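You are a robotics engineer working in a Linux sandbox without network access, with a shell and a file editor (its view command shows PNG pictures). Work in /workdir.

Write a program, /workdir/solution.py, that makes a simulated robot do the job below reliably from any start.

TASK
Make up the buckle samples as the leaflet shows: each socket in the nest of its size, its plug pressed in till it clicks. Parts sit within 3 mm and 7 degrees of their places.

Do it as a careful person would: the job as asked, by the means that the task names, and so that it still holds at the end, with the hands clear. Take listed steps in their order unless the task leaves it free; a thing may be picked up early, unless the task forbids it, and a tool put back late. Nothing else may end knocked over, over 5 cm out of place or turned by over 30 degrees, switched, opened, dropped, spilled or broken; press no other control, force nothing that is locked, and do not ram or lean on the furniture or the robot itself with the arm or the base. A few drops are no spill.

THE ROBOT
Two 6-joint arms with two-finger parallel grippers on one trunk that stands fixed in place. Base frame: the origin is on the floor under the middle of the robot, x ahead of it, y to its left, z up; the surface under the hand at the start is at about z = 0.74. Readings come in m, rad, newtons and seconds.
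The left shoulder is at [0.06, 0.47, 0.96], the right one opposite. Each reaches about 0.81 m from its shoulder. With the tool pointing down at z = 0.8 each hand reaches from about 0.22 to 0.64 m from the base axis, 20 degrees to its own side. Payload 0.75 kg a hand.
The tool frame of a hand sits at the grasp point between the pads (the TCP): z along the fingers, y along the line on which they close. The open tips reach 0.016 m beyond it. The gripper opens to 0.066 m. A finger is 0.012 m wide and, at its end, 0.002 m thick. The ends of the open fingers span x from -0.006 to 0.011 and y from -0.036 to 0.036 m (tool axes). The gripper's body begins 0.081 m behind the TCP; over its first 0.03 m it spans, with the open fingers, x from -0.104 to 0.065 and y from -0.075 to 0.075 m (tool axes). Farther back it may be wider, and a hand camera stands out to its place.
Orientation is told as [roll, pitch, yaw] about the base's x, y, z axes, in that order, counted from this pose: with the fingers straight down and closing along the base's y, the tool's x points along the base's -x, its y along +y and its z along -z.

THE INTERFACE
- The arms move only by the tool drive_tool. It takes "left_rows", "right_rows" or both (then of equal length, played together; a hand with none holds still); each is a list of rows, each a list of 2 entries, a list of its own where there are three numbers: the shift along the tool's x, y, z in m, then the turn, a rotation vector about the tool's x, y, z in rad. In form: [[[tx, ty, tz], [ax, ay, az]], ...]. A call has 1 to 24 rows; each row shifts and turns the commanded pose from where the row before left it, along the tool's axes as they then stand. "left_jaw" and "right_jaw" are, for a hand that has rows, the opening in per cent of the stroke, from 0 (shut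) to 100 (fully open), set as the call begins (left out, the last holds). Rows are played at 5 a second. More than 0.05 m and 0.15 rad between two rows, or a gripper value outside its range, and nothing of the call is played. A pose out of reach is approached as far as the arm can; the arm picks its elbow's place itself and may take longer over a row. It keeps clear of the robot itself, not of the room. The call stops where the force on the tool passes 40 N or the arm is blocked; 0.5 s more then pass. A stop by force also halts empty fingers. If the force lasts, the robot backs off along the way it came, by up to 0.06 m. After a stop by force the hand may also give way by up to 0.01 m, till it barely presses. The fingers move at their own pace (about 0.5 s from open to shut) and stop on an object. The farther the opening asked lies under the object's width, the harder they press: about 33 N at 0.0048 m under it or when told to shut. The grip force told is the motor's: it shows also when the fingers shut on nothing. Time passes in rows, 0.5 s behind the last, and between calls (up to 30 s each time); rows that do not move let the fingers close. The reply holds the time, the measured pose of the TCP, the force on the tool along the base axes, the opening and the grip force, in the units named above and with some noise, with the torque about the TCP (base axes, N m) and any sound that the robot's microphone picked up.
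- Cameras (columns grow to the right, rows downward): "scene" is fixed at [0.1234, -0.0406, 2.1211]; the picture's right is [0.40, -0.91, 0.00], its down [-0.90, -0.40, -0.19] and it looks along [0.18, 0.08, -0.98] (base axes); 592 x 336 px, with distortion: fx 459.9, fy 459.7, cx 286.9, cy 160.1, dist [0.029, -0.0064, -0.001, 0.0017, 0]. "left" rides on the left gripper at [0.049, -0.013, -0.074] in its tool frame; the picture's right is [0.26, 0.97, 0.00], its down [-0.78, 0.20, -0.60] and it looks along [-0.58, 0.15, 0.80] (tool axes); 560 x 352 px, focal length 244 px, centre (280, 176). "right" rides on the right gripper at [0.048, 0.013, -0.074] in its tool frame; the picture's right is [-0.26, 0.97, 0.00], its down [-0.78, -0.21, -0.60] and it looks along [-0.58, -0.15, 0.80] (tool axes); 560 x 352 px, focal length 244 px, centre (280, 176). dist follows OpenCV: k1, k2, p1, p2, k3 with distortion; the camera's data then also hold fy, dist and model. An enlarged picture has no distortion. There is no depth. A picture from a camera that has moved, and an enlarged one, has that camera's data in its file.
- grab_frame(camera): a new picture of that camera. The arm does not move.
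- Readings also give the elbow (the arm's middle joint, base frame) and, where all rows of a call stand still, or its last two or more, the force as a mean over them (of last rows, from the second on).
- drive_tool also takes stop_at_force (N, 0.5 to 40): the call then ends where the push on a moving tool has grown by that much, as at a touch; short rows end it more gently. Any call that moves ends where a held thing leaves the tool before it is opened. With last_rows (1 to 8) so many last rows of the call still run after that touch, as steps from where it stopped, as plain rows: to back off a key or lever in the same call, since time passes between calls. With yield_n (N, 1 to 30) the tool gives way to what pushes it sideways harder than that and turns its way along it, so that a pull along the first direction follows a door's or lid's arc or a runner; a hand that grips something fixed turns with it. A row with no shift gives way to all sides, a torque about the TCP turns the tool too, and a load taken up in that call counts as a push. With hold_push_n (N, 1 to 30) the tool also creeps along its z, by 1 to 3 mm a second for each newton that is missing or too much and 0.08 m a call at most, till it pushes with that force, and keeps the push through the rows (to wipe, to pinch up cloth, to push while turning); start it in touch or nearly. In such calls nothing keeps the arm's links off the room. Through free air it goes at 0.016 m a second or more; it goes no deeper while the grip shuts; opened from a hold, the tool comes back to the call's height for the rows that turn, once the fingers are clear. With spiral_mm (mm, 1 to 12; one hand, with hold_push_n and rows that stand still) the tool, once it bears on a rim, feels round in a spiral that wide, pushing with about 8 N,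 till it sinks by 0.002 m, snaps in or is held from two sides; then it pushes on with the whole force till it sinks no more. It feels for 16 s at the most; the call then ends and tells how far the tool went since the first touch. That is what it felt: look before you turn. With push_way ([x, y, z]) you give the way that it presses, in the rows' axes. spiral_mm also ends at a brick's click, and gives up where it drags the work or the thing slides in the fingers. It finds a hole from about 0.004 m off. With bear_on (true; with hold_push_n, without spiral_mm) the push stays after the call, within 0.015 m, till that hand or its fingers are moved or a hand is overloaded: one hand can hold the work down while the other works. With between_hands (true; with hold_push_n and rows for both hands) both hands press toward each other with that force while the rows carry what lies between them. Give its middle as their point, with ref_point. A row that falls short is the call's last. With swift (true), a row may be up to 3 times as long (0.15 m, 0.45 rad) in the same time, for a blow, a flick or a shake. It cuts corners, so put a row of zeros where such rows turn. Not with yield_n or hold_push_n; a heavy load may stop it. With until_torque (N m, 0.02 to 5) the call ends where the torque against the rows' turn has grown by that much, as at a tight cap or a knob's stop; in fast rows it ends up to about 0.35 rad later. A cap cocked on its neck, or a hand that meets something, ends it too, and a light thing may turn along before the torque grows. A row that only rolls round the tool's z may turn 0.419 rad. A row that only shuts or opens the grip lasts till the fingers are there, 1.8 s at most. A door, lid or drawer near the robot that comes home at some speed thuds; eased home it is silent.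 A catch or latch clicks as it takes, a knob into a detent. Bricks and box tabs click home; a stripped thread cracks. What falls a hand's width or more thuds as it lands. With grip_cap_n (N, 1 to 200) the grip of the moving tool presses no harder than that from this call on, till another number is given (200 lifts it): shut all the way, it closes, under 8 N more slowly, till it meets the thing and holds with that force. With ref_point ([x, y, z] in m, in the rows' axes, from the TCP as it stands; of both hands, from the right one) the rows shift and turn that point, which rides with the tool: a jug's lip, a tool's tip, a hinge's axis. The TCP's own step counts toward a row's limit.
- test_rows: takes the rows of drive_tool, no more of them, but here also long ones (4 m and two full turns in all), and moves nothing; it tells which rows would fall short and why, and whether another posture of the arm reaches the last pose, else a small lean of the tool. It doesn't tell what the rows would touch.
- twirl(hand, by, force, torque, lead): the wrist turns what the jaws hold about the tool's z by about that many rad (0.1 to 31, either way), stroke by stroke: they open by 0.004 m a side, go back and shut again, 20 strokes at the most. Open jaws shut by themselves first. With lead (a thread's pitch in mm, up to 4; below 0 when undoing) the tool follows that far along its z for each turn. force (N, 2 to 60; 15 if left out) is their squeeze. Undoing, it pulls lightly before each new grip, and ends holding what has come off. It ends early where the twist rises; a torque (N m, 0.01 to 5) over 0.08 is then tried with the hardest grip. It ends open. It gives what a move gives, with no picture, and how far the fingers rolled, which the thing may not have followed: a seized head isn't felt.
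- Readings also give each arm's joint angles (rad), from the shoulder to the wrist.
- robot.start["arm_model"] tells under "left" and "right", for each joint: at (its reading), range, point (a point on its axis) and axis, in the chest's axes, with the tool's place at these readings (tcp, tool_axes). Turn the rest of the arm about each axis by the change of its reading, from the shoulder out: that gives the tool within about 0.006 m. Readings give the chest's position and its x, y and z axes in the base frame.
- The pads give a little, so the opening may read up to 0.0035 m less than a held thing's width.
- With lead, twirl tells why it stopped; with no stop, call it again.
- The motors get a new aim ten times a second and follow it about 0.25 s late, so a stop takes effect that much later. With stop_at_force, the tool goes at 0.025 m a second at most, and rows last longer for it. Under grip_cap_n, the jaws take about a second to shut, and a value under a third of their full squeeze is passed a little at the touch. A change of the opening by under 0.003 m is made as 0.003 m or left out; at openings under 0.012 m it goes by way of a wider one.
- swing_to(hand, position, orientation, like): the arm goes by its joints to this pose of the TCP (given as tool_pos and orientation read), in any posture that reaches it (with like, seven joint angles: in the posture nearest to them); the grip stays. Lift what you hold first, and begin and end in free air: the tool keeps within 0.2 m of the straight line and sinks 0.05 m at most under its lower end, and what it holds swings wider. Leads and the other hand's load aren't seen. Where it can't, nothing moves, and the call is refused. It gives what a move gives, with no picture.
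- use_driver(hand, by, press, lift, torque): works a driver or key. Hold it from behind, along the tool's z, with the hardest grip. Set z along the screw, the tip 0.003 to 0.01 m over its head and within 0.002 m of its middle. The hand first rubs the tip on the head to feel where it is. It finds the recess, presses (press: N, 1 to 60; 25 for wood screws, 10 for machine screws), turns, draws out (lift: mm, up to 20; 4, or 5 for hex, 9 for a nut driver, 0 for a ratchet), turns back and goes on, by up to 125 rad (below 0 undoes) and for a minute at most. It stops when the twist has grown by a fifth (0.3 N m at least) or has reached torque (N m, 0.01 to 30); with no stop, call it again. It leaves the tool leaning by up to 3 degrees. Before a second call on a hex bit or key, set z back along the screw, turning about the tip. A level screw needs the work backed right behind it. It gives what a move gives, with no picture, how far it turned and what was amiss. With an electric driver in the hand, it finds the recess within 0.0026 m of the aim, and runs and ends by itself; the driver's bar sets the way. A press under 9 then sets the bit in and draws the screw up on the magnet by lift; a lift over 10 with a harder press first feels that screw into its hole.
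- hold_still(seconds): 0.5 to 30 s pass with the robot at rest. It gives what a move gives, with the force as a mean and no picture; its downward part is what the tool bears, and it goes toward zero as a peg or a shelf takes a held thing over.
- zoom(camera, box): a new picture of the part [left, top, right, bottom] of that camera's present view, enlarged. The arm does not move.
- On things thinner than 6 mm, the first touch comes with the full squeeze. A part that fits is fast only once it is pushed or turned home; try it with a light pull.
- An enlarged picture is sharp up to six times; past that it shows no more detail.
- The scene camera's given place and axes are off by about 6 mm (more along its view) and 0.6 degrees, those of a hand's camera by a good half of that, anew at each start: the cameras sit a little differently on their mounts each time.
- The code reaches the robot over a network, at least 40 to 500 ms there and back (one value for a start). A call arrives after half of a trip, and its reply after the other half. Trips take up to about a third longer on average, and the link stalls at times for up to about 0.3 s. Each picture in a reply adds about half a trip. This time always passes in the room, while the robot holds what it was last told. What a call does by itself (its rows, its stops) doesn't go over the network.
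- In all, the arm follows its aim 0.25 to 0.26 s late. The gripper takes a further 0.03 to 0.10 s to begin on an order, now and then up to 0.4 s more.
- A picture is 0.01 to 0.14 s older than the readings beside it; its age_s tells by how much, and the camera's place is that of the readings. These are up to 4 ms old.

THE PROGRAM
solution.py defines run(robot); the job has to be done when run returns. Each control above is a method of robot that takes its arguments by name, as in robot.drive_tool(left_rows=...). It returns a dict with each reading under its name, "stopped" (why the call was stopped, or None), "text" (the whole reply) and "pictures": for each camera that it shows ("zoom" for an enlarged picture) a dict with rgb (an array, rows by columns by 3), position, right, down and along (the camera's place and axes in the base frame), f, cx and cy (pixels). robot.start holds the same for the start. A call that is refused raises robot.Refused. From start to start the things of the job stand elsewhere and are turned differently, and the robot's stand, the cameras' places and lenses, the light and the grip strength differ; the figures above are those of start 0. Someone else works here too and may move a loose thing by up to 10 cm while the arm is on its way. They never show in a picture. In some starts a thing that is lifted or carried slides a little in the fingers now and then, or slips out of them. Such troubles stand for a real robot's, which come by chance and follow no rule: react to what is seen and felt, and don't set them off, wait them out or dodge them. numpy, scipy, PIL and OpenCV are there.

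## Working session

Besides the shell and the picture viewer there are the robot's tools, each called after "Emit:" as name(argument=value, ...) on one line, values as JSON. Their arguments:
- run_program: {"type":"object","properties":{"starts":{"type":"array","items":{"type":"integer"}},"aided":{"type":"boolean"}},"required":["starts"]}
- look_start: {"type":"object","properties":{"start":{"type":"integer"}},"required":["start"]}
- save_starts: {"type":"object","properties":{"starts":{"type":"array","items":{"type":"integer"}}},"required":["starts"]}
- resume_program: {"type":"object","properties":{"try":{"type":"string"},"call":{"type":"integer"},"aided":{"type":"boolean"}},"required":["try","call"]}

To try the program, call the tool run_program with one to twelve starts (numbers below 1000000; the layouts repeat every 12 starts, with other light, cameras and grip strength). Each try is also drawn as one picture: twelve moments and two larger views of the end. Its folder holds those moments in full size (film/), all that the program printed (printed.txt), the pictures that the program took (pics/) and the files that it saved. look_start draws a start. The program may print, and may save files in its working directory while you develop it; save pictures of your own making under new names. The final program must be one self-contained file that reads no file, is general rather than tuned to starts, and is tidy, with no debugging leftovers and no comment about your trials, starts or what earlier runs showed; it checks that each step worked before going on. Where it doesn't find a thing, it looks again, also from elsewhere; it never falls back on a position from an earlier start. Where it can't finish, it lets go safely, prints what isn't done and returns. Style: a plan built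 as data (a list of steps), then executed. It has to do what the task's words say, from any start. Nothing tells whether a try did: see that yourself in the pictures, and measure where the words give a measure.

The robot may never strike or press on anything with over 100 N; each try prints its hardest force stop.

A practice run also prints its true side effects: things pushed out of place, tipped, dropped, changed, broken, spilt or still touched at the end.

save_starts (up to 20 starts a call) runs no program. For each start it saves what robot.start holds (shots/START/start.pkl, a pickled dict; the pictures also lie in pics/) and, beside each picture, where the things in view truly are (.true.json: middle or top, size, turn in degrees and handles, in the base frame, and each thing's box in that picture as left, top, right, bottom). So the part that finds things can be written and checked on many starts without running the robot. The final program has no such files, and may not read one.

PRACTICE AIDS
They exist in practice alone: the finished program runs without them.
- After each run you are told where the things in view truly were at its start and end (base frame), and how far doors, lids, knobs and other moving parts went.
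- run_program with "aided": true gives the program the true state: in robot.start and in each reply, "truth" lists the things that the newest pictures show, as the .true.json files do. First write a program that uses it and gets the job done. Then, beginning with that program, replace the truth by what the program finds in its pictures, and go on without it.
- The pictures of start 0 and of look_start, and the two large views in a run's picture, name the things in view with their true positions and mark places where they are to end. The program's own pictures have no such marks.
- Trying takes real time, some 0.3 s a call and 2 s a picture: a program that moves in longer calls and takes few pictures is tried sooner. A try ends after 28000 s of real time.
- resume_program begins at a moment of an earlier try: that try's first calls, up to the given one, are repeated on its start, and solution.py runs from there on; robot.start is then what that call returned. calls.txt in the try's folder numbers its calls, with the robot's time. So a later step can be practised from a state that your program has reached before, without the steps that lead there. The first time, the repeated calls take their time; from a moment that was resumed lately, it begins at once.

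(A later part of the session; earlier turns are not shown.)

Emit:
run_program(starts=[600,601,602,603,604,605,606,607,608,609,610,611])

```text
start 600: the program ran to its end; ended at 1188 s after 634 calls; force stops 0; side effects: none; picture: runs/084_start600/film.png
truly, at the start (base frame, m): white buckle socket middle [0.469, 0.38, 0.76], turned -75.0 degrees; red buckle socket middle [0.351, -0.051, 0.761], turned 15.0 degrees; blue buckle socket middle [0.432, 0.101, 0.762], turned 35.0 degrees; green buckle socket middle [0.416, -0.035, 0.764], turned -74.0 degrees; black buckle socket middle [0.622, -0.068, 0.766], turned 150.0 degrees; white buckle plug middle [0.587, 0.053, 0.745], turned 9.0 degrees; red buckle plug middle [0.294, -0.113, 0.746], turned 38.0 degrees; blue buckle plug middle [0.498, -0.265, 0.778], turned -113.0 degrees; green buckle plug middle [0.366, -0.208, 0.777], turned -113.0 degrees; black buckle plug middle [0.454, -0.246, 0.774], turned -113.0 degrees; plug holder middle [0.41, -0.227, 0.758], turned -113.0 degrees; socket holder middle [0.551, 0.245, 0.748], turned -90.0 degrees
truly, at the end (base frame, m): white buckle socket middle [0.542, 0.131, 0.77], turned -90.0 degrees; red buckle socket middle [0.542, 0.079, 0.771], turned -90.0 degrees; blue buckle socket middle [0.542, 0.021, 0.772], turned 89.0 degrees; green buckle socket middle [0.542, -0.043, 0.774], turned -90.0 degrees; black buckle socket middle [0.542, -0.116, 0.776], turned -90.0 degrees; white buckle plug middle [0.542, 0.131, 0.79], turned 90.0 degrees; red buckle plug middle [0.542, 0.079, 0.791], turned 90.0 degrees; blue buckle plug middle [0.542, 0.021, 0.792], turned -91.0 degrees; green buckle plug middle [0.542, -0.043, 0.793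], turned -90.0 degrees; black buckle plug middle [0.542, -0.116, 0.796], turned -90.0 degrees
Setback at the white plug into its socket: the white plug is not where it seemed to be.
All five buckles are made up.

start 601: the program ran to its end; ended at 977 s after 617 calls; force stops 0; side effects: none; picture: runs/084_start601/film.png
truly, at the start (base frame, m): white buckle socket middle [0.572, 0.309, 0.76], turned 37.0 degrees; red buckle socket middle [0.651, -0.044, 0.761], turned -126.0 degrees; blue buckle socket middle [0.417, 0.047, 0.762], turned 42.0 degrees; green buckle socket middle [0.371, 0.083, 0.764], turned -86.0 degrees; black buckle socket middle [0.632, 0.269, 0.766], turned 72.0 degrees; white buckle plug middle [0.396, -0.315, 0.745], turned 135.0 degrees; red buckle plug middle [0.477, -0.071, 0.746], turned -5.0 degrees; blue buckle plug middle [0.677, -0.28, 0.778], turned -86.0 degrees; green buckle plug middle [0.533, -0.289, 0.777], turned -86.0 degrees; black buckle plug middle [0.629, -0.283, 0.774], turned -86.0 degrees; socket holder middle [0.551, 0.195, 0.748], turned -90.0 degrees
truly, at the end (base frame, m): white buckle socket middle [0.542, 0.081, 0.77], turned 90.0 degrees; red buckle socket middle [0.542, 0.03, 0.771], turned 90.0 degrees; blue buckle socket middle [0.542, -0.028, 0.772], turned 90.0 degrees; green buckle socket middle [0.542, -0.093, 0.774], turned -90.0 degrees; black buckle socket middle [0.542, -0.166, 0.776], turned 90.0 degrees; white buckle plug middle [0.542, 0.081, 0.79], turned 90.0 degrees; red buckle plug middle [0.542, 0.03, 0.791], turned 90.0 degrees; blue buckle plug middle [0.542, -0.028, 0.792], turned -90.0 degrees; green buckle plug middle [0.542, -0.093, 0.793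], turned -90.0 degrees; black buckle plug middle [0.542, -0.166, 0.796], turned -90.0 degrees
All five buckles are made up.

start 602: the program ran to its end; ended at 969 s after 558 calls; force stops 0; side effects: none; picture: runs/084_start602/film.png
truly, at the start (base frame, m): white buckle socket middle [0.607, 0.077, 0.76], turned -16.0 degrees; red buckle socket middle [0.388, 0.151, 0.761], turned -53.0 degrees; blue buckle socket middle [0.458, 0.097, 0.762], turned -90.0 degrees; green buckle socket middle [0.643, 0.026, 0.764], turned -9.0 degrees; black buckle socket middle [0.329, 0.273, 0.766], turned 25.0 degrees; white buckle plug middle [0.706, -0.212, 0.745], turned -85.0 degrees; red buckle plug middle [0.354, -0.006, 0.746], turned 29.0 degrees; blue buckle plug middle [0.561, -0.257, 0.778], turned -74.0 degrees; green buckle plug middle [0.422, -0.295, 0.777], turned -74.0 degrees; black buckle plug middle [0.514, -0.27, 0.774], turned -74.0 degrees; socket holder middle [0.551, 0.245, 0.748], turned -90.0 degrees
truly, at the end (base frame, m): white buckle socket middle [0.542, 0.131, 0.77], turned -90.0 degrees; red buckle socket middle [0.542, 0.08, 0.771], turned -90.0 degrees; blue buckle socket middle [0.542, 0.021, 0.772], turned -90.0 degrees; green buckle socket middle [0.542, -0.042, 0.774], turned -90.0 degrees; black buckle socket middle [0.542, -0.116, 0.776], turned -90.0 degrees; white buckle plug middle [0.542, 0.131, 0.79], turned 90.0 degrees; red buckle plug middle [0.542, 0.08, 0.791], turned 89.0 degrees; blue buckle plug middle [0.542, 0.021, 0.792], turned -90.0 degrees; green buckle plug middle [0.542, -0.042, 0.793], turned -91.0 degrees; black buckle plug middle [0.542, -0.116, 0.796], turned -90.0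 degrees
All five buckles are made up.

start 603: the program ran to its end; ended at 1131 s after 668 calls; force stops 0; side effects: none; picture: runs/084_start603/film.png
truly, at the start (base frame, m): white buckle socket middle [0.43, -0.019, 0.76], turned 54.0 degrees; red buckle socket middle [0.438, 0.129, 0.761], turned 158.0 degrees; green buckle socket middle [0.29, 0.099, 0.764], turned 148.0 degrees; black buckle socket middle [0.63, 0.146, 0.766], turned -64.0 degrees; white buckle plug middle [0.621, -0.03, 0.745], turned -165.0 degrees; red buckle plug middle [0.41, -0.256, 0.746], turned 179.0 degrees; blue buckle plug middle [0.661, -0.274, 0.778], turned -102.0 degrees; green buckle plug middle [0.52, -0.243, 0.777], turned -102.0 degrees; black buckle plug middle [0.614, -0.264, 0.774], turned -102.0 degrees; plug holder middle [0.567, -0.253, 0.758], turned -102.0 degrees; socket holder middle [0.551, 0.245, 0.748], turned -90.0 degrees
truly, at the end (base frame, m): white buckle socket middle [0.542, 0.131, 0.77], turned 90.0 degrees; red buckle socket middle [0.542, 0.079, 0.771], turned 90.0 degrees; blue buckle socket middle [0.542, 0.022, 0.772], turned 89.0 degrees; green buckle socket middle [0.542, -0.043, 0.774], turned -90.0 degrees; black buckle socket middle [0.542, -0.116, 0.776], turned -90.0 degrees; white buckle plug middle [0.542, 0.131, 0.79], turned 90.0 degrees; red buckle plug middle [0.542, 0.079, 0.791], turned 90.0 degrees; blue buckle plug middle [0.542, 0.022, 0.792], turned -91.0 degrees; green buckle plug middle [0.542, -0.043, 0.793], turned -90.0 degrees; black buckle plug middle [0.542, -0.116, 0.796], turned -90.0 degrees
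All five buckles are made up.

start 604: the program ran to its end; ended at 1026 s after 581 calls; force stops 0; side effects: none; picture: runs/084_start604/film.png
truly, at the start (base frame, m): white buckle socket middle [0.609, 0.065, 0.76], turned -110.0 degrees; red buckle socket middle [0.377, 0.191, 0.761], turned -99.0 degrees; blue buckle socket middle [0.51, 0.368, 0.762], turned -158.0 degrees; green buckle socket middle [0.617, -0.029, 0.764], turned -41.0 degrees; black buckle socket middle [0.472, -0.004, 0.766], turned 112.0 degrees; white buckle plug middle [0.483, -0.102, 0.745], turned 175.0 degrees; red buckle plug middle [0.463, -0.361, 0.746], turned -88.0 degrees; blue buckle plug middle [0.589, -0.244, 0.778], turned -77.0 degrees; green buckle plug middle [0.449, -0.278, 0.777], turned -77.0 degrees; black buckle plug middle [0.542, -0.255, 0.774], turned -77.0 degrees; plug holder middle [0.495, -0.267, 0.758], turned -77.0 degrees; socket holder middle [0.551, 0.245, 0.748], turned -90.0 degrees
truly, at the end (base frame, m): white buckle socket middle [0.542, 0.131, 0.77], turned -90.0 degrees; red buckle socket middle [0.542, 0.079, 0.771], turned -90.0 degrees; blue buckle socket middle [0.542, 0.022, 0.772], turned -90.0 degrees; green buckle socket middle [0.542, -0.042, 0.774], turned -90.0 degrees; black buckle socket middle [0.542, -0.116, 0.776], turned 90.0 degrees; white buckle plug middle [0.542, 0.131, 0.79], turned 90.0 degrees; red buckle plug middle [0.542, 0.079, 0.791], turned -90.0 degrees; blue buckle plug middle [0.542, 0.022, 0.792], turned -91.0 degrees; green buckle plug middle [0.542, -0.042, 0.793], turned 90.0 degrees; black buckle plug middle [0.542, -0.116, 0.796], turned -90.0 degrees
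All five buckles are made up.

start 605: the program ran to its end; ended at 1190 s after 626 calls; force stops 0; side effects: none; picture: runs/084_start605/film.png
truly, at the start (base frame, m): white buckle socket middle [0.445, -0.025, 0.76], turned 40.0 degrees; red buckle socket middle [0.638, 0.007, 0.761], turned -44.0 degrees; blue buckle socket middle [0.344, 0.075, 0.762], turned 176.0 degrees; green buckle socket middle [0.613, 0.09, 0.764], turned 107.0 degrees; black buckle socket middle [0.287, 0.212, 0.766], turned -26.0 degrees; white buckle plug middle [0.491, -0.271, 0.745], turned 85.0 degrees; red buckle plug middle [0.422, 0.107, 0.746], turned 121.0 degrees; blue buckle plug middle [0.66, -0.174, 0.778], turned -90.0 degrees; green buckle plug middle [0.516, -0.174, 0.777], turned -90.0 degrees; black buckle plug middle [0.612, -0.174, 0.774], turned -90.0 degrees; socket holder middle [0.551, 0.295, 0.748], turned -90.0 degrees; plug holder middle [0.564, -0.174, 0.758], turned -90.0 degrees
truly, at the end (base frame, m): white buckle socket middle [0.542, 0.182, 0.77], turned 90.0 degrees; red buckle socket middle [0.542, 0.13, 0.771], turned -90.0 degrees; blue buckle socket middle [0.542, 0.071, 0.772], turned 90.0 degrees; green buckle socket middle [0.542, 0.008, 0.774], turned -90.0 degrees; black buckle socket middle [0.542, -0.066, 0.776], turned -90.0 degrees; white buckle plug middle [0.542, 0.182, 0.79], turned 90.0 degrees; red buckle plug middle [0.542, 0.13, 0.791], turned 89.0 degrees; blue buckle plug middle [0.542, 0.071, 0.792], turned -90.0 degrees; green buckle plug middle [0.542, 0.008, 0.793], turned -90.0 degrees; black buckle plug middle [0.542, -0.066, 0.796], turned -90.0 degrees
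All five buckles are made up.

start 606: the program ran to its end; ended at 1138 s after 577 calls; force stops 0; side effects: none; picture: runs/084_start606/film.png
truly, at the start (base frame, m): white buckle socket middle [0.61, 0.13, 0.76], turned 150.0 degrees; red buckle socket middle [0.67, 0.151, 0.761], turned 143.0 degrees; blue buckle socket middle [0.463, 0.028, 0.762], turned -54.0 degrees; green buckle socket middle [0.37, 0.274, 0.764], turned 132.0 degrees; black buckle socket middle [0.352, 0.129, 0.766], turned 31.0 degrees; white buckle plug middle [0.383, -0.27, 0.745], turned 10.0 degrees; red buckle plug middle [0.431, -0.096, 0.746], turned -7.0 degrees; blue buckle plug middle [0.646, -0.193, 0.778], turned -65.0 degrees; green buckle plug middle [0.515, -0.254, 0.777], turned -65.0 degrees; black buckle plug middle [0.602, -0.213, 0.774], turned -65.0 degrees; socket holder middle [0.551, 0.245, 0.748], turned -90.0 degrees; plug holder middle [0.559, -0.234, 0.758], turned -65.0 degrees
truly, at the end (base frame, m): white buckle socket middle [0.542, 0.131, 0.77], turned 90.0 degrees; red buckle socket middle [0.542, 0.079, 0.771], turned 90.0 degrees; blue buckle socket middle [0.542, 0.021, 0.772], turned -90.0 degrees; green buckle socket middle [0.542, -0.043, 0.774], turned 90.0 degrees; black buckle socket middle [0.542, -0.116, 0.776], turned 90.0 degrees; white buckle plug middle [0.542, 0.131, 0.79], turned 90.0 degrees; red buckle plug middle [0.542, 0.079, 0.791], turned 90.0 degrees; blue buckle plug middle [0.542, 0.021, 0.792], turned -90.0 degrees; green buckle plug middle [0.542, -0.043, 0.793], turned 90.0 degrees; black buckle plug middle [0.542, -0.116, 0.796], turned -90.0 degrees
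All five buckles are made up.

start 607: the program ran to its end; ended at 945 s after 571 calls; force stops 0; side effects: none; picture: runs/084_start607/film.png
truly, at the start (base frame, m): white buckle socket middle [0.374, 0.113, 0.76], turned 83.0 degrees; red buckle socket middle [0.663, 0.412, 0.761], turned -76.0 degrees; blue buckle socket middle [0.452, 0.398, 0.762], turned -11.0 degrees; green buckle socket middle [0.455, 0.205, 0.764], turned 30.0 degrees; black buckle socket middle [0.404, 0.055, 0.766], turned -151.0 degrees; white buckle plug middle [0.636, -0.057, 0.745], turned 74.0 degrees; red buckle plug middle [0.425, -0.102, 0.746], turned -31.0 degrees; blue buckle plug middle [0.633, -0.223, 0.778], turned -88.0 degrees; green buckle plug middle [0.489, -0.227, 0.777], turned -88.0 degrees; black buckle plug middle [0.585, -0.224, 0.774], turned -88.0 degrees; socket holder middle [0.551, 0.295, 0.748], turned -90.0 degrees; plug holder middle [0.537, -0.226, 0.758], turned -88.0 degrees
truly, at the end (base frame, m): white buckle socket middle [0.542, 0.181, 0.77], turned 90.0 degrees; red buckle socket middle [0.542, 0.129, 0.771], turned -90.0 degrees; blue buckle socket middle [0.542, 0.072, 0.772], turned -90.0 degrees; green buckle socket middle [0.542, 0.007, 0.774], turned 90.0 degrees; black buckle socket middle [0.542, -0.066, 0.776], turned -90.0 degrees; white buckle plug middle [0.542, 0.181, 0.79], turned 90.0 degrees; red buckle plug middle [0.542, 0.129, 0.791], turned 90.0 degrees; blue buckle plug middle [0.542, 0.072, 0.792], turned -90.0 degrees; green buckle plug middle [0.542, 0.007, 0.793], turned -90.0 degrees; black buckle plug middle [0.542, -0.066, 0.796], turned -90.0 degrees
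All five buckles are made up.

start 608: the program ran to its end; ended at 970 s after 551 calls; force stops 0; side effects: none; picture: runs/084_start608/film.png
truly, at the start (base frame, m): white buckle socket middle [0.442, 0.211, 0.76], turned -57.0 degrees; red buckle socket middle [0.317, 0.389, 0.761], turned -161.0 degrees; blue buckle socket middle [0.656, 0.212, 0.762], turned -163.0 degrees; green buckle socket middle [0.649, 0.492, 0.764], turned -88.0 degrees; black buckle socket middle [0.316, 0.16, 0.766], turned -41.0 degrees; white buckle plug middle [0.476, 0.283, 0.745], turned 141.0 degrees; red buckle plug middle [0.363, 0.046, 0.746], turned 124.0 degrees; blue buckle plug middle [0.648, -0.017, 0.778], turned -67.0 degrees; green buckle plug middle [0.515, -0.074, 0.777], turned -67.0 degrees; black buckle plug middle [0.604, -0.036, 0.774], turned -67.0 degrees; socket holder middle [0.529, 0.43, 0.748], turned -71.0 degrees; plug holder middle [0.559, -0.055, 0.758], turned -67.0 degrees
truly, at the end (base frame, m): white buckle socket middle [0.542, 0.331, 0.77], turned -90.0 degrees; red buckle socket middle [0.542, 0.28, 0.771], turned 90.0 degrees; blue buckle socket middle [0.542, 0.221, 0.772], turned 90.0 degrees; green buckle socket middle [0.542, 0.157, 0.774], turned 90.0 degrees; black buckle socket middle [0.542, 0.084, 0.776], turned -90.0 degrees; white buckle plug middle [0.542, 0.331, 0.79], turned 90.0 degrees; red buckle plug middle [0.542, 0.28, 0.791], turned 90.0 degrees; blue buckle plug middle [0.542, 0.221, 0.792], turned -90.0 degrees; green buckle plug middle [0.542, 0.157, 0.793], turned -90.0 degrees; black buckle plug middle [0.542, 0.084, 0.796], turned -89.0 degrees
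All five buckles are made up.

start 609: the program ran to its end; ended at 897 s after 535 calls; force stops 0; side effects: none; picture: runs/084_start609/film.png
truly, at the start (base frame, m): white buckle socket middle [0.476, 0.266, 0.76], turned 179.0 degrees; red buckle socket middle [0.597, 0.3, 0.761], turned 127.0 degrees; blue buckle socket middle [0.358, 0.261, 0.762], turned 176.0 degrees; green buckle socket middle [0.408, 0.143, 0.764], turned -155.0 degrees; black buckle socket middle [0.593, 0.098, 0.766], turned -87.0 degrees; white buckle plug middle [0.45, -0.174, 0.745], turned -60.0 degrees; red buckle plug middle [0.432, -0.094, 0.746], turned -103.0 degrees; blue buckle plug middle [0.641, -0.369, 0.778], turned -119.0 degrees; green buckle plug middle [0.515, -0.3, 0.777], turned -119.0 degrees; black buckle plug middle [0.599, -0.346, 0.774], turned -119.0 degrees; socket holder middle [0.551, 0.195, 0.748], turned -90.0 degrees
truly, at the end (base frame, m): white buckle socket middle [0.542, 0.081, 0.77], turned -90.0 degrees; red buckle socket middle [0.542, 0.029, 0.771], turned 90.0 degrees; blue buckle socket middle [0.542, -0.029, 0.772], turned -89.0 degrees; green buckle socket middle [0.542, -0.093, 0.774], turned -90.0 degrees; black buckle socket middle [0.542, -0.166, 0.776], turned -90.0 degrees; white buckle plug middle [0.542, 0.081, 0.79], turned 90.0 degrees; red buckle plug middle [0.542, 0.029, 0.791], turned 90.0 degrees; blue buckle plug middle [0.542, -0.029, 0.792], turned -89.0 degrees; green buckle plug middle [0.542, -0.093, 0.793], turned -90.0 degrees; black buckle plug middle [0.542, -0.166, 0.796], turned -90.0 degrees
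All five buckles are made up.

start 610: the program ran to its end; ended at 944 s after 550 calls; force stops 0; side effects: none; picture: runs/084_start610/film.png
truly, at the start (base frame, m): white buckle socket middle [0.427, -0.109, 0.76], turned 36.0 degrees; red buckle socket middle [0.348, 0.151, 0.761], turned -126.0 degrees; blue buckle socket middle [0.454, 0.091, 0.762], turned -60.0 degrees; green buckle socket middle [0.29, 0.151, 0.764], turned -110.0 degrees; black buckle socket middle [0.628, -0.13, 0.766], turned 4.0 degrees; white buckle plug middle [0.498, -0.231, 0.745], turned -91.0 degrees; red buckle plug middle [0.387, -0.218, 0.746], turned 34.0 degrees; blue buckle plug middle [0.61, -0.351, 0.778], turned -101.0 degrees; green buckle plug middle [0.468, -0.323, 0.777], turned -101.0 degrees; black buckle plug middle [0.563, -0.342, 0.774], turned -101.0 degrees; plug holder middle [0.515, -0.332, 0.758], turned -101.0 degrees; socket holder middle [0.551, 0.195, 0.748], turned -90.0 degrees
truly, at the end (base frame, m): white buckle socket middle [0.542, 0.081, 0.77], turned 90.0 degrees; red buckle socket middle [0.542, 0.03, 0.771], turned 90.0 degrees; blue buckle socket middle [0.542, -0.029, 0.772], turned -90.0 degrees; green buckle socket middle [0.542, -0.093, 0.774], turned -90.0 degrees; black buckle socket middle [0.542, -0.166, 0.776], turned 90.0 degrees; white buckle plug middle [0.542, 0.081, 0.79], turned 90.0 degrees; red buckle plug middle [0.542, 0.03, 0.791], turned 90.0 degrees; blue buckle plug middle [0.542, -0.029, 0.792], turned -90.0 degrees; green buckle plug middle [0.542, -0.093, 0.793], turned -90.0 degrees; black buckle plug middle [0.542, -0.166, 0.796], turned -90.0 degrees
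All five buckles are made up.

start 611: the program ran to its end; ended at 1066 s after 588 calls; force stops 0; side effects: none; picture: runs/084_start611/film.png
truly, at the start (base frame, m): white buckle socket middle [0.309, 0.193, 0.76], turned 27.0 degrees; red buckle socket middle [0.401, 0.06, 0.761], turned -25.0 degrees; blue buckle socket middle [0.447, -0.023, 0.762], turned 112.0 degrees; green buckle socket middle [0.657, 0.1, 0.764], turned 96.0 degrees; black buckle socket middle [0.447, 0.156, 0.766], turned -166.0 degrees; white buckle plug middle [0.389, -0.117, 0.745], turned -157.0 degrees; red buckle plug middle [0.515, -0.275, 0.746], turned -84.0 degrees; blue buckle plug middle [0.683, -0.159, 0.778], turned -82.0 degrees; green buckle plug middle [0.54, -0.18, 0.777], turned -82.0 degrees; black buckle plug middle [0.635, -0.166, 0.774], turned -82.0 degrees; socket holder middle [0.551, 0.295, 0.748], turned -90.0 degrees
truly, at the end (base frame, m): white buckle socket middle [0.542, 0.181, 0.77], turned 90.0 degrees; red buckle socket middle [0.542, 0.129, 0.771], turned -90.0 degrees; blue buckle socket middle [0.542, 0.072, 0.772], turned 90.0 degrees; green buckle socket middle [0.542, 0.007, 0.774], turned -91.0 degrees; black buckle socket middle [0.542, -0.066, 0.776], turned 90.0 degrees; white buckle plug middle [0.542, 0.181, 0.79], turned 90.0 degrees; red buckle plug middle [0.542, 0.129, 0.791], turned 89.0 degrees; blue buckle plug middle [0.542, 0.072, 0.792], turned -90.0 degrees; green buckle plug middle [0.542, 0.007, 0.793], turned -91.0 degrees; black buckle plug middle [0.542, -0.066, 0.796], turned -91.0 degrees
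All five buckles are made up.
```

View /workdir/runs/084_start600/film.png

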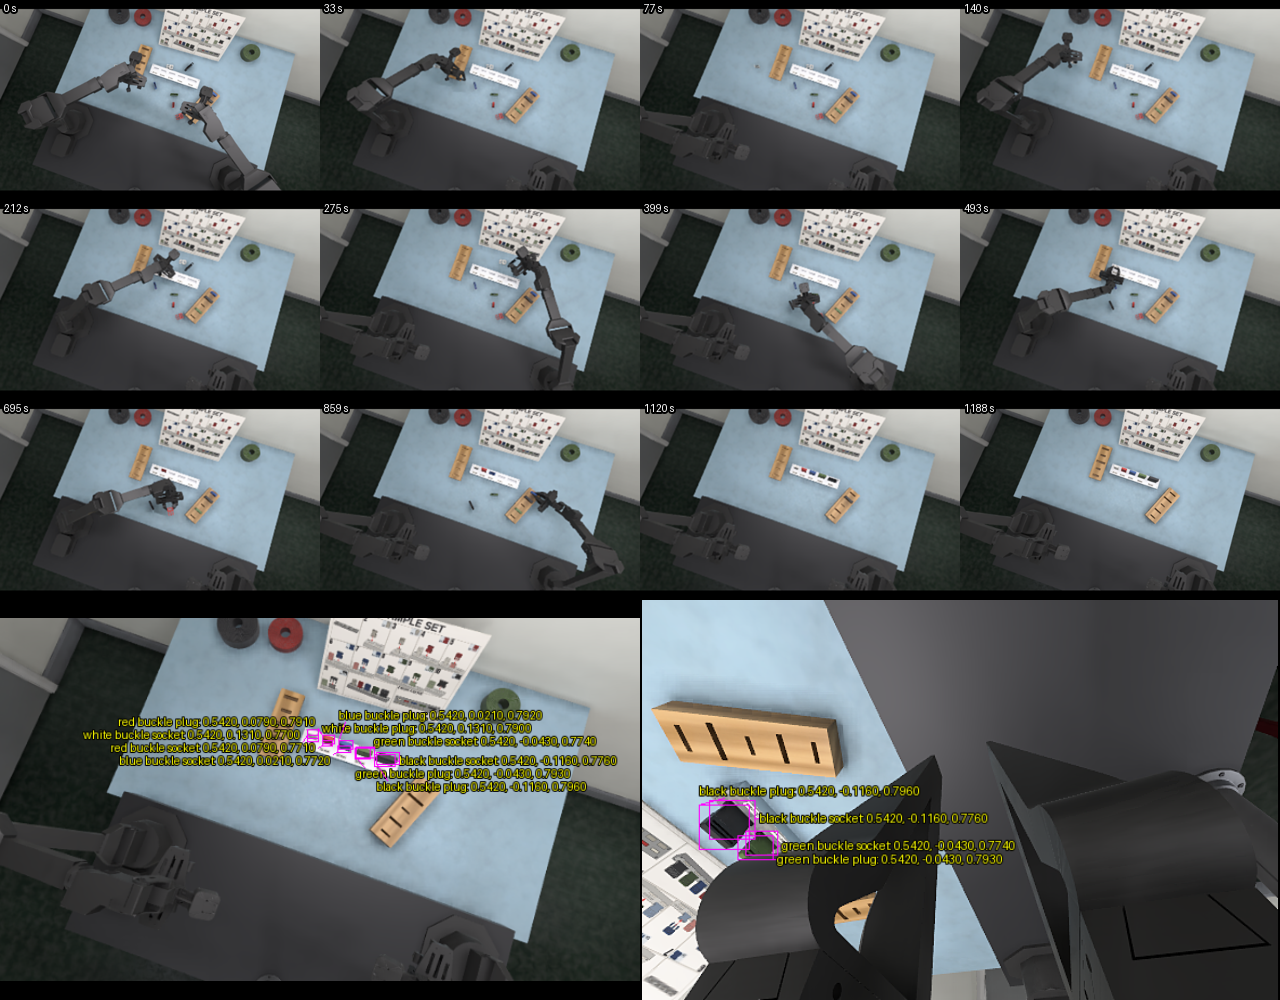

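```bash
cd /workdir && cp solution.py my/solution_084_final.py && for d in runs/084_start*; do echo $d $(ls $d | tr '\n' ' ') :: $(tail -n 3 $d/printed.txt | tr '\n' '|'); done; head -c 600 runs/084_start600/calls.txt
```

```text
runs/084_start600 calls.txt film film.png pics printed.txt solution.py :: Setback at the white plug into its socket: the white plug is not where it seemed to be.|All five buckles are made up.|
runs/084_start601 calls.txt film film.png pics printed.txt solution.py :: All five buckles are made up.|
runs/084_start602 calls.txt film film.png pics printed.txt solution.py :: All five buckles are made up.|
runs/084_start603 calls.txt film film.png pics printed.txt solution.py :: All five buckles are made up.|
runs/084_start604 calls.txt film film.png pics printed.txt solution.py :: All five buckles are made up.|
runs/084_start605 calls.txt film film.png pics printed.txt solution.py :: All five buckles are made up.|
runs/084_start606 calls.txt film film.png pics printed.txt solution.py :: All five buckles are made up.|
runs/084_start607 calls.txt film film.png pics printed.txt solution.py :: All five buckles are made up.|
runs/084_start608 calls.txt film film.png pics printed.txt solution.py :: All five buckles are made up.|
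runs/084_start609 calls.txt film film.png pics printed.txt solution.py :: All five buckles are made up.|
runs/084_start610 calls.txt film film.png pics printed.txt solution.py :: All five buckles are made up.|
runs/084_start611 calls.txt film film.png pics printed.txt solution.py :: All five buckles are made up.|
1 2.2 s swing_to
2 4.0 s swing_to
3 4.4 s zoom
4 4.8 s zoom
5 5.3 s zoom
6 5.8 s zoom
7 6.3 s zoom
8 6.7 s zoom
9 7.2 s zoom
10 7.7 s zoom
11 8.8 s zoom
12 9.2 s zoom
13 9.7 s zoom
14 10.2 s zoom
15 10.7 s zoom
16 11.1 s zoom
17 11.8 s zoom
18 12.2 s zoom
19 24.0 s drive_tool
20 24.3 s zoom
21 25.4 s zoom
22 32.7 s drive_tool
23 33.0 s zoom
24 39.5 s drive_tool
25 40.8 s drive_tool
26 41.1 s zoom
27 47.2 s drive_tool
28 48.2 s swing_to
29 53.9 s drive_tool
30 55.0 s drive_tool
31 55.3 s zoom
32 56.6 s zoom
33 63.4 s drive_tool
34 63.7 s zoom
35 70.3 s drive_tool
36 70.6 s zoom
37 77.3 s drive_
```

Emit:
run_program(starts=[700008,700009,700010,700011,700012,700013,700014,700015,700016,700017,700018,700019])

```text
start 700008: the program ran to its end; ended at 1083 s after 611 calls; force stops 0; side effects: none; picture: runs/085_start700008/film.png
truly, at the start (base frame, m): white buckle socket middle [0.469, 0.38, 0.76], turned -75.0 degrees; red buckle socket middle [0.351, -0.051, 0.761], turned 15.0 degrees; blue buckle socket middle [0.432, 0.101, 0.762], turned 35.0 degrees; green buckle socket middle [0.416, -0.035, 0.764], turned -74.0 degrees; black buckle socket middle [0.622, -0.068, 0.766], turned 150.0 degrees; white buckle plug middle [0.587, 0.053, 0.745], turned 9.0 degrees; red buckle plug middle [0.294, -0.113, 0.746], turned 38.0 degrees; blue buckle plug middle [0.498, -0.265, 0.778], turned -113.0 degrees; green buckle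 plug middle [0.366, -0.208, 0.777], turned -113.0 degrees; black buckle plug middle [0.454, -0.246, 0.774], turned -113.0 degrees; plug holder middle [0.41, -0.227, 0.758], turned -113.0 degrees; socket holder middle [0.551, 0.245, 0.748], turned -90.0 degrees
truly, at the end (base frame, m): white buckle socket middle [0.542, 0.131, 0.77], turned -90.0 degrees; red buckle socket middle [0.542, 0.08, 0.771], turned -90.0 degrees; blue buckle socket middle [0.542, 0.021, 0.772], turned 89.0 degrees; green buckle socket middle [0.542, -0.043, 0.774], turned -90.0 degrees; black buckle socket middle [0.542, -0.116, 0.776], turned -90.0 degrees; white buckle plug middle [0.542, 0.131, 0.79], turned 90.0 degrees; red buckle plug middle [0.542, 0.08, 0.791], turned 89.0 degrees; blue buckle plug middle [0.542, 0.021, 0.792], turned -91.0 degrees; green buckle plug middle [0.542, -0.043, 0.793], turned -90.0 degrees; black buckle plug middle [0.542, -0.116, 0.796], turned -90.0 degrees
Setback at the white plug into its socket: the white plug is not where it seemed to be.
All five buckles are made up.

start 700009: the program ran to its end; ended at 1044 s after 659 calls; force stops 0; side effects: none; picture: runs/085_start700009/film.png
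truly, at the start (base frame, m): white buckle socket middle [0.572, 0.309, 0.76], turned 37.0 degrees; red buckle socket middle [0.651, -0.044, 0.761], turned -126.0 degrees; blue buckle socket middle [0.417, 0.047, 0.762], turned 42.0 degrees; green buckle socket middle [0.371, 0.083, 0.764], turned -86.0 degrees; black buckle socket middle [0.632, 0.269, 0.766], turned 72.0 degrees; white buckle plug middle [0.396, -0.315, 0.745], turned 135.0 degrees; red buckle plug middle [0.477, -0.071, 0.746], turned -5.0 degrees; blue buckle plug middle [0.677, -0.28, 0.778], turned -86.0 degrees; green buckle plug middle [0.533, -0.289, 0.777], turned -86.0 degrees; black buckle plug middle [0.629, -0.283, 0.774], turned -86.0 degrees; socket holder middle [0.551, 0.195, 0.748], turned -90.0 degrees; plug holder middle [0.581, -0.286, 0.758], turned -86.0 degrees
truly, at the end (base frame, m): white buckle socket middle [0.542, 0.082, 0.77], turned 90.0 degrees; red buckle socket middle [0.542, 0.03, 0.771], turned 90.0 degrees; blue buckle socket middle [0.542, -0.029, 0.772], turned 90.0 degrees; green buckle socket middle [0.542, -0.093, 0.774], turned -90.0 degrees; black buckle socket middle [0.542, -0.166, 0.776], turned 90.0 degrees; white buckle plug middle [0.542, 0.082, 0.79], turned 90.0 degrees; red buckle plug middle [0.542, 0.03, 0.791], turned 90.0 degrees; blue buckle plug middle [0.542, -0.029, 0.792], turned -90.0 degrees; green buckle plug middle [0.542, -0.093, 0.793], turned -90.0 degrees; black buckle plug middle [0.542, -0.166, 0.796], turned -90.0 degrees
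Setback at the white plug into its socket: the white plug is not where it seemed to be.
All five buckles are made up.

start 700010: the program ran to its end; ended at 984 s after 614 calls; force stops 0; side effects: none; picture: runs/085_start700010/film.png
truly, at the start (base frame, m): white buckle socket middle [0.607, 0.077, 0.76], turned -16.0 degrees; red buckle socket middle [0.388, 0.151, 0.761], turned -53.0 degrees; blue buckle socket middle [0.458, 0.097, 0.762], turned -90.0 degrees; green buckle socket middle [0.643, 0.026, 0.764], turned -9.0 degrees; black buckle socket middle [0.329, 0.273, 0.766], turned 25.0 degrees; white buckle plug middle [0.706, -0.212, 0.745], turned -85.0 degrees; red buckle plug middle [0.354, -0.006, 0.746], turned 29.0 degrees; blue buckle plug middle [0.561, -0.257, 0.778], turned -74.0 degrees; green buckle plug middle [0.422, -0.295, 0.777], turned -74.0 degrees; black buckle plug middle [0.514, -0.27, 0.774], turned -74.0 degrees; socket holder middle [0.551, 0.245, 0.748], turned -90.0 degrees; plug holder middle [0.468, -0.282, 0.758], turned -74.0 degrees
truly, at the end (base frame, m): white buckle socket middle [0.542, 0.131, 0.77], turned -90.0 degrees; red buckle socket middle [0.542, 0.079, 0.771], turned -90.0 degrees; blue buckle socket middle [0.542, 0.021, 0.772], turned -91.0 degrees; green buckle socket middle [0.542, -0.043, 0.774], turned -90.0 degrees; black buckle socket middle [0.542, -0.116, 0.776], turned -90.0 degrees; white buckle plug middle [0.542, 0.131, 0.79], turned 90.0 degrees; red buckle plug middle [0.542, 0.079, 0.791], turned 89.0 degrees; blue buckle plug middle [0.542, 0.021, 0.792], turned -91.0 degrees; green buckle plug middle [0.542, -0.043, 0.793], turned -90.0 degrees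; black buckle plug middle [0.542, -0.116, 0.796], turned -90.0 degrees
All five buckles are made up.

start 700011: the program ran to its end; ended at 1121 s after 634 calls; force stops 0; side effects: none; picture: runs/085_start700011/film.png
truly, at the start (base frame, m): white buckle socket middle [0.43, -0.019, 0.76], turned 54.0 degrees; red buckle socket middle [0.438, 0.129, 0.761], turned 158.0 degrees; blue buckle socket middle [0.506, 0.359, 0.762], turned 36.0 degrees; green buckle socket middle [0.29, 0.099, 0.764], turned 148.0 degrees; black buckle socket middle [0.63, 0.146, 0.766], turned -64.0 degrees; white buckle plug middle [0.621, -0.03, 0.745], turned -165.0 degrees; red buckle plug middle [0.41, -0.256, 0.746], turned 179.0 degrees; blue buckle plug middle [0.661, -0.274, 0.778], turned -102.0 degrees; green buckle plug middle [0.52, -0.243, 0.777], turned -102.0 degrees; black buckle plug middle [0.614, -0.264, 0.774], turned -102.0 degrees; socket holder middle [0.551, 0.245, 0.748], turned -90.0 degrees
truly, at the end (base frame, m): white buckle socket middle [0.542, 0.131, 0.77], turned 90.0 degrees; red buckle socket middle [0.542, 0.079, 0.771], turned 90.0 degrees; blue buckle socket middle [0.542, 0.021, 0.772], turned 90.0 degrees; green buckle socket middle [0.542, -0.043, 0.774], turned -90.0 degrees; black buckle socket middle [0.542, -0.116, 0.776], turned -90.0 degrees; white buckle plug middle [0.542, 0.131, 0.79], turned 90.0 degrees; red buckle plug middle [0.542, 0.079, 0.791], turned 90.0 degrees; blue buckle plug middle [0.542, 0.021, 0.792], turned -91.0 degrees; green buckle plug middle [0.542, -0.043, 0.793], turned -90.0 degrees; black buckle plug middle [0.542, -0.116, 0.796], turned -90.0 degrees
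All five buckles are made up.

start 700012: the program ran to its end; ended at 1163 s after 588 calls; force stops 0; side effects: none; picture: runs/085_start700012/film.png
truly, at the start (base frame, m): white buckle socket middle [0.609, 0.065, 0.76], turned -110.0 degrees; red buckle socket middle [0.377, 0.191, 0.761], turned -99.0 degrees; blue buckle socket middle [0.51, 0.368, 0.762], turned -158.0 degrees; green buckle socket middle [0.617, -0.029, 0.764], turned -41.0 degrees; black buckle socket middle [0.472, -0.004, 0.766], turned 112.0 degrees; white buckle plug middle [0.483, -0.102, 0.745], turned 175.0 degrees; red buckle plug middle [0.463, -0.361, 0.746], turned -88.0 degrees; blue buckle plug middle [0.589, -0.244, 0.778], turned -77.0 degrees; green buckle plug middle [0.449, -0.278, 0.777], turned -77.0 degrees; black buckle plug middle [0.542, -0.255, 0.774], turned -77.0 degrees; plug holder middle [0.495, -0.267, 0.758], turned -77.0 degrees; socket holder middle [0.551, 0.245, 0.748], turned -90.0 degrees; buckle leaflet middle [0.769, -0.081, 0.873], turned -93.0 degrees
truly, at the end (base frame, m): white buckle socket middle [0.542, 0.131, 0.77], turned -90.0 degrees; red buckle socket middle [0.542, 0.079, 0.771], turned -90.0 degrees; blue buckle socket middle [0.542, 0.021, 0.772], turned -91.0 degrees; green buckle socket middle [0.542, -0.043, 0.774], turned -90.0 degrees; black buckle socket middle [0.542, -0.116, 0.776], turned 90.0 degrees; white buckle plug middle [0.542, 0.131, 0.79], turned 90.0 degrees; red buckle plug middle [0.542, 0.079, 0.791], turned -90.0 degrees; blue buckle plug middle [0.542, 0.021, 0.792], turned -91.0 degrees; green buckle plug middle [0.542, -0.043, 0.793], turned 90.0 degrees; black buckle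 plug middle [0.542, -0.116, 0.796], turned -90.0 degrees
All five buckles are made up.

start 700013: the program ran to its end; ended at 1095 s after 631 calls; force stops 0; side effects: none; picture: runs/085_start700013/film.png
truly, at the start (base frame, m): white buckle socket middle [0.445, -0.025, 0.76], turned 40.0 degrees; red buckle socket middle [0.638, 0.006, 0.761], turned -44.0 degrees; blue buckle socket middle [0.344, 0.075, 0.762], turned 176.0 degrees; green buckle socket middle [0.613, 0.089, 0.764], turned 107.0 degrees; black buckle socket middle [0.287, 0.212, 0.766], turned -26.0 degrees; white buckle plug middle [0.49, -0.271, 0.745], turned 85.0 degrees; red buckle plug middle [0.422, 0.106, 0.746], turned 121.0 degrees; blue buckle plug middle [0.66, -0.174, 0.778], turned -90.0 degrees; green buckle plug middle [0.516, -0.174, 0.777], turned -90.0 degrees; black buckle plug middle [0.612, -0.174, 0.774], turned -90.0 degrees; socket holder middle [0.551, 0.295, 0.748], turned -90.0 degrees; plug holder middle [0.564, -0.174, 0.758], turned -90.0 degrees
truly, at the end (base frame, m): white buckle socket middle [0.542, 0.181, 0.77], turned 90.0 degrees; red buckle socket middle [0.542, 0.129, 0.771], turned -91.0 degrees; blue buckle socket middle [0.542, 0.071, 0.772], turned 90.0 degrees; green buckle socket middle [0.542, 0.007, 0.774], turned -89.0 degrees; black buckle socket middle [0.542, -0.066, 0.776], turned -90.0 degrees; white buckle plug middle [0.542, 0.181, 0.79], turned 90.0 degrees; red buckle plug middle [0.542, 0.129, 0.791], turned 89.0 degrees; blue buckle plug middle [0.542, 0.071, 0.792], turned -90.0 degrees; green buckle plug middle [0.542, 0.007, 0.793], turned -89.0 degrees; black buckle plug middle [0.542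, -0.066, 0.796], turned -90.0 degrees
Setback at the blue plug into its socket: the blue plug is not where it seemed to be.
All five buckles are made up.

start 700014: the program ran to its end; ended at 1372 s after 650 calls; force stops 0; side effects: none; picture: runs/085_start700014/film.png
truly, at the start (base frame, m): white buckle socket middle [0.61, 0.13, 0.76], turned 150.0 degrees; red buckle socket middle [0.671, 0.15, 0.761], turned 143.0 degrees; blue buckle socket middle [0.463, 0.028, 0.762], turned -54.0 degrees; green buckle socket middle [0.37, 0.273, 0.764], turned 132.0 degrees; black buckle socket middle [0.352, 0.129, 0.766], turned 31.0 degrees; white buckle plug middle [0.383, -0.27, 0.745], turned 10.0 degrees; red buckle plug middle [0.431, -0.096, 0.746], turned -7.0 degrees; blue buckle plug middle [0.645, -0.193, 0.778], turned -65.0 degrees; green buckle plug middle [0.515, -0.255, 0.777], turned -65.0 degrees; black buckle plug middle [0.602, -0.214, 0.774], turned -65.0 degrees; socket holder middle [0.551, 0.245, 0.748], turned -90.0 degrees; plug holder middle [0.559, -0.234, 0.758], turned -65.0 degrees
truly, at the end (base frame, m): white buckle socket middle [0.542, 0.131, 0.77], turned 90.0 degrees; red buckle socket middle [0.542, 0.08, 0.771], turned 89.0 degrees; blue buckle socket middle [0.542, 0.021, 0.772], turned -90.0 degrees; green buckle socket middle [0.542, -0.042, 0.774], turned 90.0 degrees; black buckle socket middle [0.542, -0.116, 0.776], turned 90.0 degrees; white buckle plug middle [0.542, 0.131, 0.79], turned 90.0 degrees; red buckle plug middle [0.542, 0.08, 0.791], turned 89.0 degrees; blue buckle plug middle [0.542, 0.021, 0.792], turned -90.0 degrees; green buckle plug middle [0.542, -0.042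, 0.793], turned -90.0 degrees; black buckle plug middle [0.542, -0.116, 0.796], turned -90.0 degrees
Setback at the red plug into its socket: the red plug is not where it seemed to be.
All five buckles are made up.

start 700015: the program ran to its end; ended at 1009 s after 564 calls; force stops 0; side effects: none; picture: runs/085_start700015/film.png
truly, at the start (base frame, m): white buckle socket middle [0.374, 0.113, 0.76], turned 83.0 degrees; red buckle socket middle [0.663, 0.412, 0.761], turned -76.0 degrees; blue buckle socket middle [0.452, 0.398, 0.762], turned -11.0 degrees; green buckle socket middle [0.455, 0.205, 0.764], turned 30.0 degrees; black buckle socket middle [0.404, 0.055, 0.766], turned -151.0 degrees; white buckle plug middle [0.636, -0.057, 0.745], turned 74.0 degrees; red buckle plug middle [0.425, -0.102, 0.746], turned -31.0 degrees; blue buckle plug middle [0.633, -0.223, 0.778], turned -88.0 degrees; green buckle plug middle [0.489, -0.227, 0.777], turned -88.0 degrees; black buckle plug middle [0.585, -0.224, 0.774], turned -88.0 degrees; plug holder middle [0.537, -0.226, 0.758], turned -88.0 degrees
truly, at the end (base frame, m): white buckle socket middle [0.542, 0.181, 0.77], turned 90.0 degrees; red buckle socket middle [0.542, 0.13, 0.771], turned -90.0 degrees; blue buckle socket middle [0.542, 0.072, 0.772], turned -90.0 degrees; green buckle socket middle [0.542, 0.007, 0.774], turned 90.0 degrees; black buckle socket middle [0.542, -0.066, 0.776], turned -90.0 degrees; white buckle plug middle [0.542, 0.181, 0.79], turned 90.0 degrees; red buckle plug middle [0.542, 0.13, 0.791], turned 90.0 degrees; blue buckle plug middle [0.542, 0.072, 0.792], turned -90.0 degrees; green buckle plug middle [0.542, 0.007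, 0.793], turned -90.0 degrees; black buckle plug middle [0.542, -0.066, 0.796], turned -90.0 degrees
All five buckles are made up.

start 700016: the program ran to its end; ended at 1022 s after 605 calls; force stops 0; side effects: none; picture: runs/085_start700016/film.png
truly, at the start (base frame, m): white buckle socket middle [0.442, 0.211, 0.76], turned -57.0 degrees; red buckle socket middle [0.317, 0.389, 0.761], turned -161.0 degrees; blue buckle socket middle [0.656, 0.212, 0.762], turned -163.0 degrees; green buckle socket middle [0.649, 0.492, 0.764], turned -88.0 degrees; black buckle socket middle [0.316, 0.16, 0.766], turned -41.0 degrees; white buckle plug middle [0.476, 0.283, 0.745], turned 141.0 degrees; red buckle plug middle [0.363, 0.046, 0.746], turned 124.0 degrees; blue buckle plug middle [0.648, -0.017, 0.778], turned -67.0 degrees; green buckle plug middle [0.515, -0.074, 0.777], turned -67.0 degrees; black buckle plug middle [0.604, -0.036, 0.774], turned -67.0 degrees; socket holder middle [0.529, 0.43, 0.748], turned -71.0 degrees; plug holder middle [0.559, -0.055, 0.758], turned -67.0 degrees
truly, at the end (base frame, m): white buckle socket middle [0.542, 0.331, 0.77], turned -90.0 degrees; red buckle socket middle [0.542, 0.28, 0.771], turned 90.0 degrees; blue buckle socket middle [0.542, 0.222, 0.772], turned 90.0 degrees; green buckle socket middle [0.542, 0.157, 0.774], turned 90.0 degrees; black buckle socket middle [0.542, 0.085, 0.776], turned -90.0 degrees; white buckle plug middle [0.542, 0.331, 0.79], turned 90.0 degrees; red buckle plug middle [0.542, 0.28, 0.791], turned 90.0 degrees; blue buckle plug middle [0.542, 0.222, 0.792], turned -90.0 degrees; green buckle plug middle [0.542, 0.157, 0.793], turned -90.0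 degrees; black buckle plug middle [0.542, 0.085, 0.796], turned -89.0 degrees
Setback at the white socket into the 20 mm nest: the left arm was stopped: stopped in row 5 (left hand): the held thing left the tool; the commanded pose is now the measured one.
All five buckles are made up.

start 700017: the program ran to its end; ended at 981 s after 617 calls; force stops 0; side effects: none; picture: runs/085_start700017/film.png
truly, at the start (base frame, m): white buckle socket middle [0.476, 0.266, 0.76], turned 179.0 degrees; red buckle socket middle [0.597, 0.3, 0.761], turned 127.0 degrees; blue buckle socket middle [0.358, 0.261, 0.762], turned 176.0 degrees; green buckle socket middle [0.408, 0.143, 0.764], turned -155.0 degrees; black buckle socket middle [0.593, 0.098, 0.766], turned -87.0 degrees; white buckle plug middle [0.45, -0.174, 0.745], turned -60.0 degrees; red buckle plug middle [0.432, -0.094, 0.746], turned -103.0 degrees; blue buckle plug middle [0.641, -0.369, 0.778], turned -119.0 degrees; green buckle plug middle [0.515, -0.3, 0.777], turned -119.0 degrees; black buckle plug middle [0.599, -0.346, 0.774], turned -119.0 degrees; socket holder middle [0.551, 0.195, 0.748], turned -90.0 degrees; plug holder middle [0.557, -0.323, 0.758], turned -119.0 degrees
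truly, at the end (base frame, m): white buckle socket middle [0.542, 0.081, 0.77], turned -90.0 degrees; red buckle socket middle [0.542, 0.03, 0.771], turned 90.0 degrees; blue buckle socket middle [0.542, -0.028, 0.772], turned -90.0 degrees; green buckle socket middle [0.542, -0.093, 0.774], turned -90.0 degrees; black buckle socket middle [0.542, -0.166, 0.776], turned -90.0 degrees; white buckle plug middle [0.542, 0.081, 0.79], turned 90.0 degrees; red buckle plug middle [0.542, 0.03, 0.791], turned 90.0 degrees; blue buckle plug middle [0.542, -0.028, 0.792], turned -90.0 degrees; green buckle plug middle [0.542, -0.093, 0.793], turned -90.0 degrees; black buckle plug middle [0.542, -0.166, 0.796], turned -90.0 degrees
All five buckles are made up.

start 700018: the program ran to its end; ended at 1017 s after 511 calls; force stops 0; side effects: none; picture: runs/085_start700018/film.png
truly, at the start (base frame, m): white buckle socket middle [0.427, -0.108, 0.76], turned 36.0 degrees; red buckle socket middle [0.348, 0.152, 0.761], turned -126.0 degrees; blue buckle socket middle [0.454, 0.091, 0.762], turned -60.0 degrees; green buckle socket middle [0.29, 0.151, 0.764], turned -110.0 degrees; black buckle socket middle [0.628, -0.13, 0.766], turned 4.0 degrees; white buckle plug middle [0.498, -0.231, 0.745], turned -91.0 degrees; red buckle plug middle [0.388, -0.218, 0.746], turned 34.0 degrees; blue buckle plug middle [0.61, -0.351, 0.778], turned -101.0 degrees; green buckle plug middle [0.469, -0.323, 0.777], turned -101.0 degrees; black buckle plug middle [0.563, -0.341, 0.774], turned -101.0 degrees; socket holder middle [0.551, 0.195, 0.748], turned -90.0 degrees; plug holder middle [0.516, -0.332, 0.758], turned -101.0 degrees
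truly, at the end (base frame, m): white buckle socket middle [0.542, 0.081, 0.77], turned 90.0 degrees; red buckle socket middle [0.542, 0.029, 0.771], turned 90.0 degrees; blue buckle socket middle [0.542, -0.028, 0.772], turned -90.0 degrees; green buckle socket middle [0.542, -0.092, 0.774], turned -90.0 degrees; black buckle socket middle [0.542, -0.166, 0.776], turned 90.0 degrees; white buckle plug middle [0.542, 0.081, 0.79], turned 90.0 degrees; red buckle plug middle [0.542, 0.029, 0.791], turned 90.0 degrees; blue buckle plug middle [0.542, -0.028, 0.792], turned -90.0 degrees; green buckle plug middle [0.542, -0.092, 0.793], turned -90.0 degrees; black buckle plug middle [0.542, -0.166, 0.796], turned -90.0 degrees
Setback at the red plug into its socket: the red plug is not where it seemed to be.
All five buckles are made up.

start 700019: the program ran to its end; ended at 1048 s after 590 calls; force stops 0; side effects: none; picture: runs/085_start700019/film.png
truly, at the start (base frame, m): white buckle socket middle [0.309, 0.194, 0.76], turned 27.0 degrees; red buckle socket middle [0.401, 0.06, 0.761], turned -25.0 degrees; blue buckle socket middle [0.447, -0.023, 0.762], turned 113.0 degrees; green buckle socket middle [0.657, 0.1, 0.764], turned 96.0 degrees; black buckle socket middle [0.447, 0.156, 0.766], turned -166.0 degrees; white buckle plug middle [0.389, -0.117, 0.745], turned -157.0 degrees; red buckle plug middle [0.515, -0.275, 0.746], turned -84.0 degrees; blue buckle plug middle [0.683, -0.159, 0.778], turned -82.0 degrees; green buckle plug middle [0.54, -0.18, 0.777], turned -82.0 degrees; black buckle plug middle [0.635, -0.166, 0.774], turned -82.0 degrees; plug holder middle [0.588, -0.173, 0.758], turned -82.0 degrees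; socket holder middle [0.551, 0.295, 0.748], turned -90.0 degrees
truly, at the end (base frame, m): white buckle socket middle [0.542, 0.182, 0.77], turned 90.0 degrees; red buckle socket middle [0.542, 0.13, 0.771], turned -90.0 degrees; blue buckle socket middle [0.542, 0.072, 0.772], turned 90.0 degrees; green buckle socket middle [0.542, 0.007, 0.774], turned -90.0 degrees; black buckle socket middle [0.542, -0.066, 0.776], turned 90.0 degrees; white buckle plug middle [0.542, 0.182, 0.79], turned 90.0 degrees; red buckle plug middle [0.542, 0.13, 0.791], turned 89.0 degrees; blue buckle plug middle [0.542, 0.072, 0.792], turned -91.0 degrees; green buckle plug middle [0.542, 0.007, 0.793], turned -90.0 degrees; black buckle plug middle [0.542, -0.066, 0.796], turned -90.0 degrees
All five buckles are made up.
```

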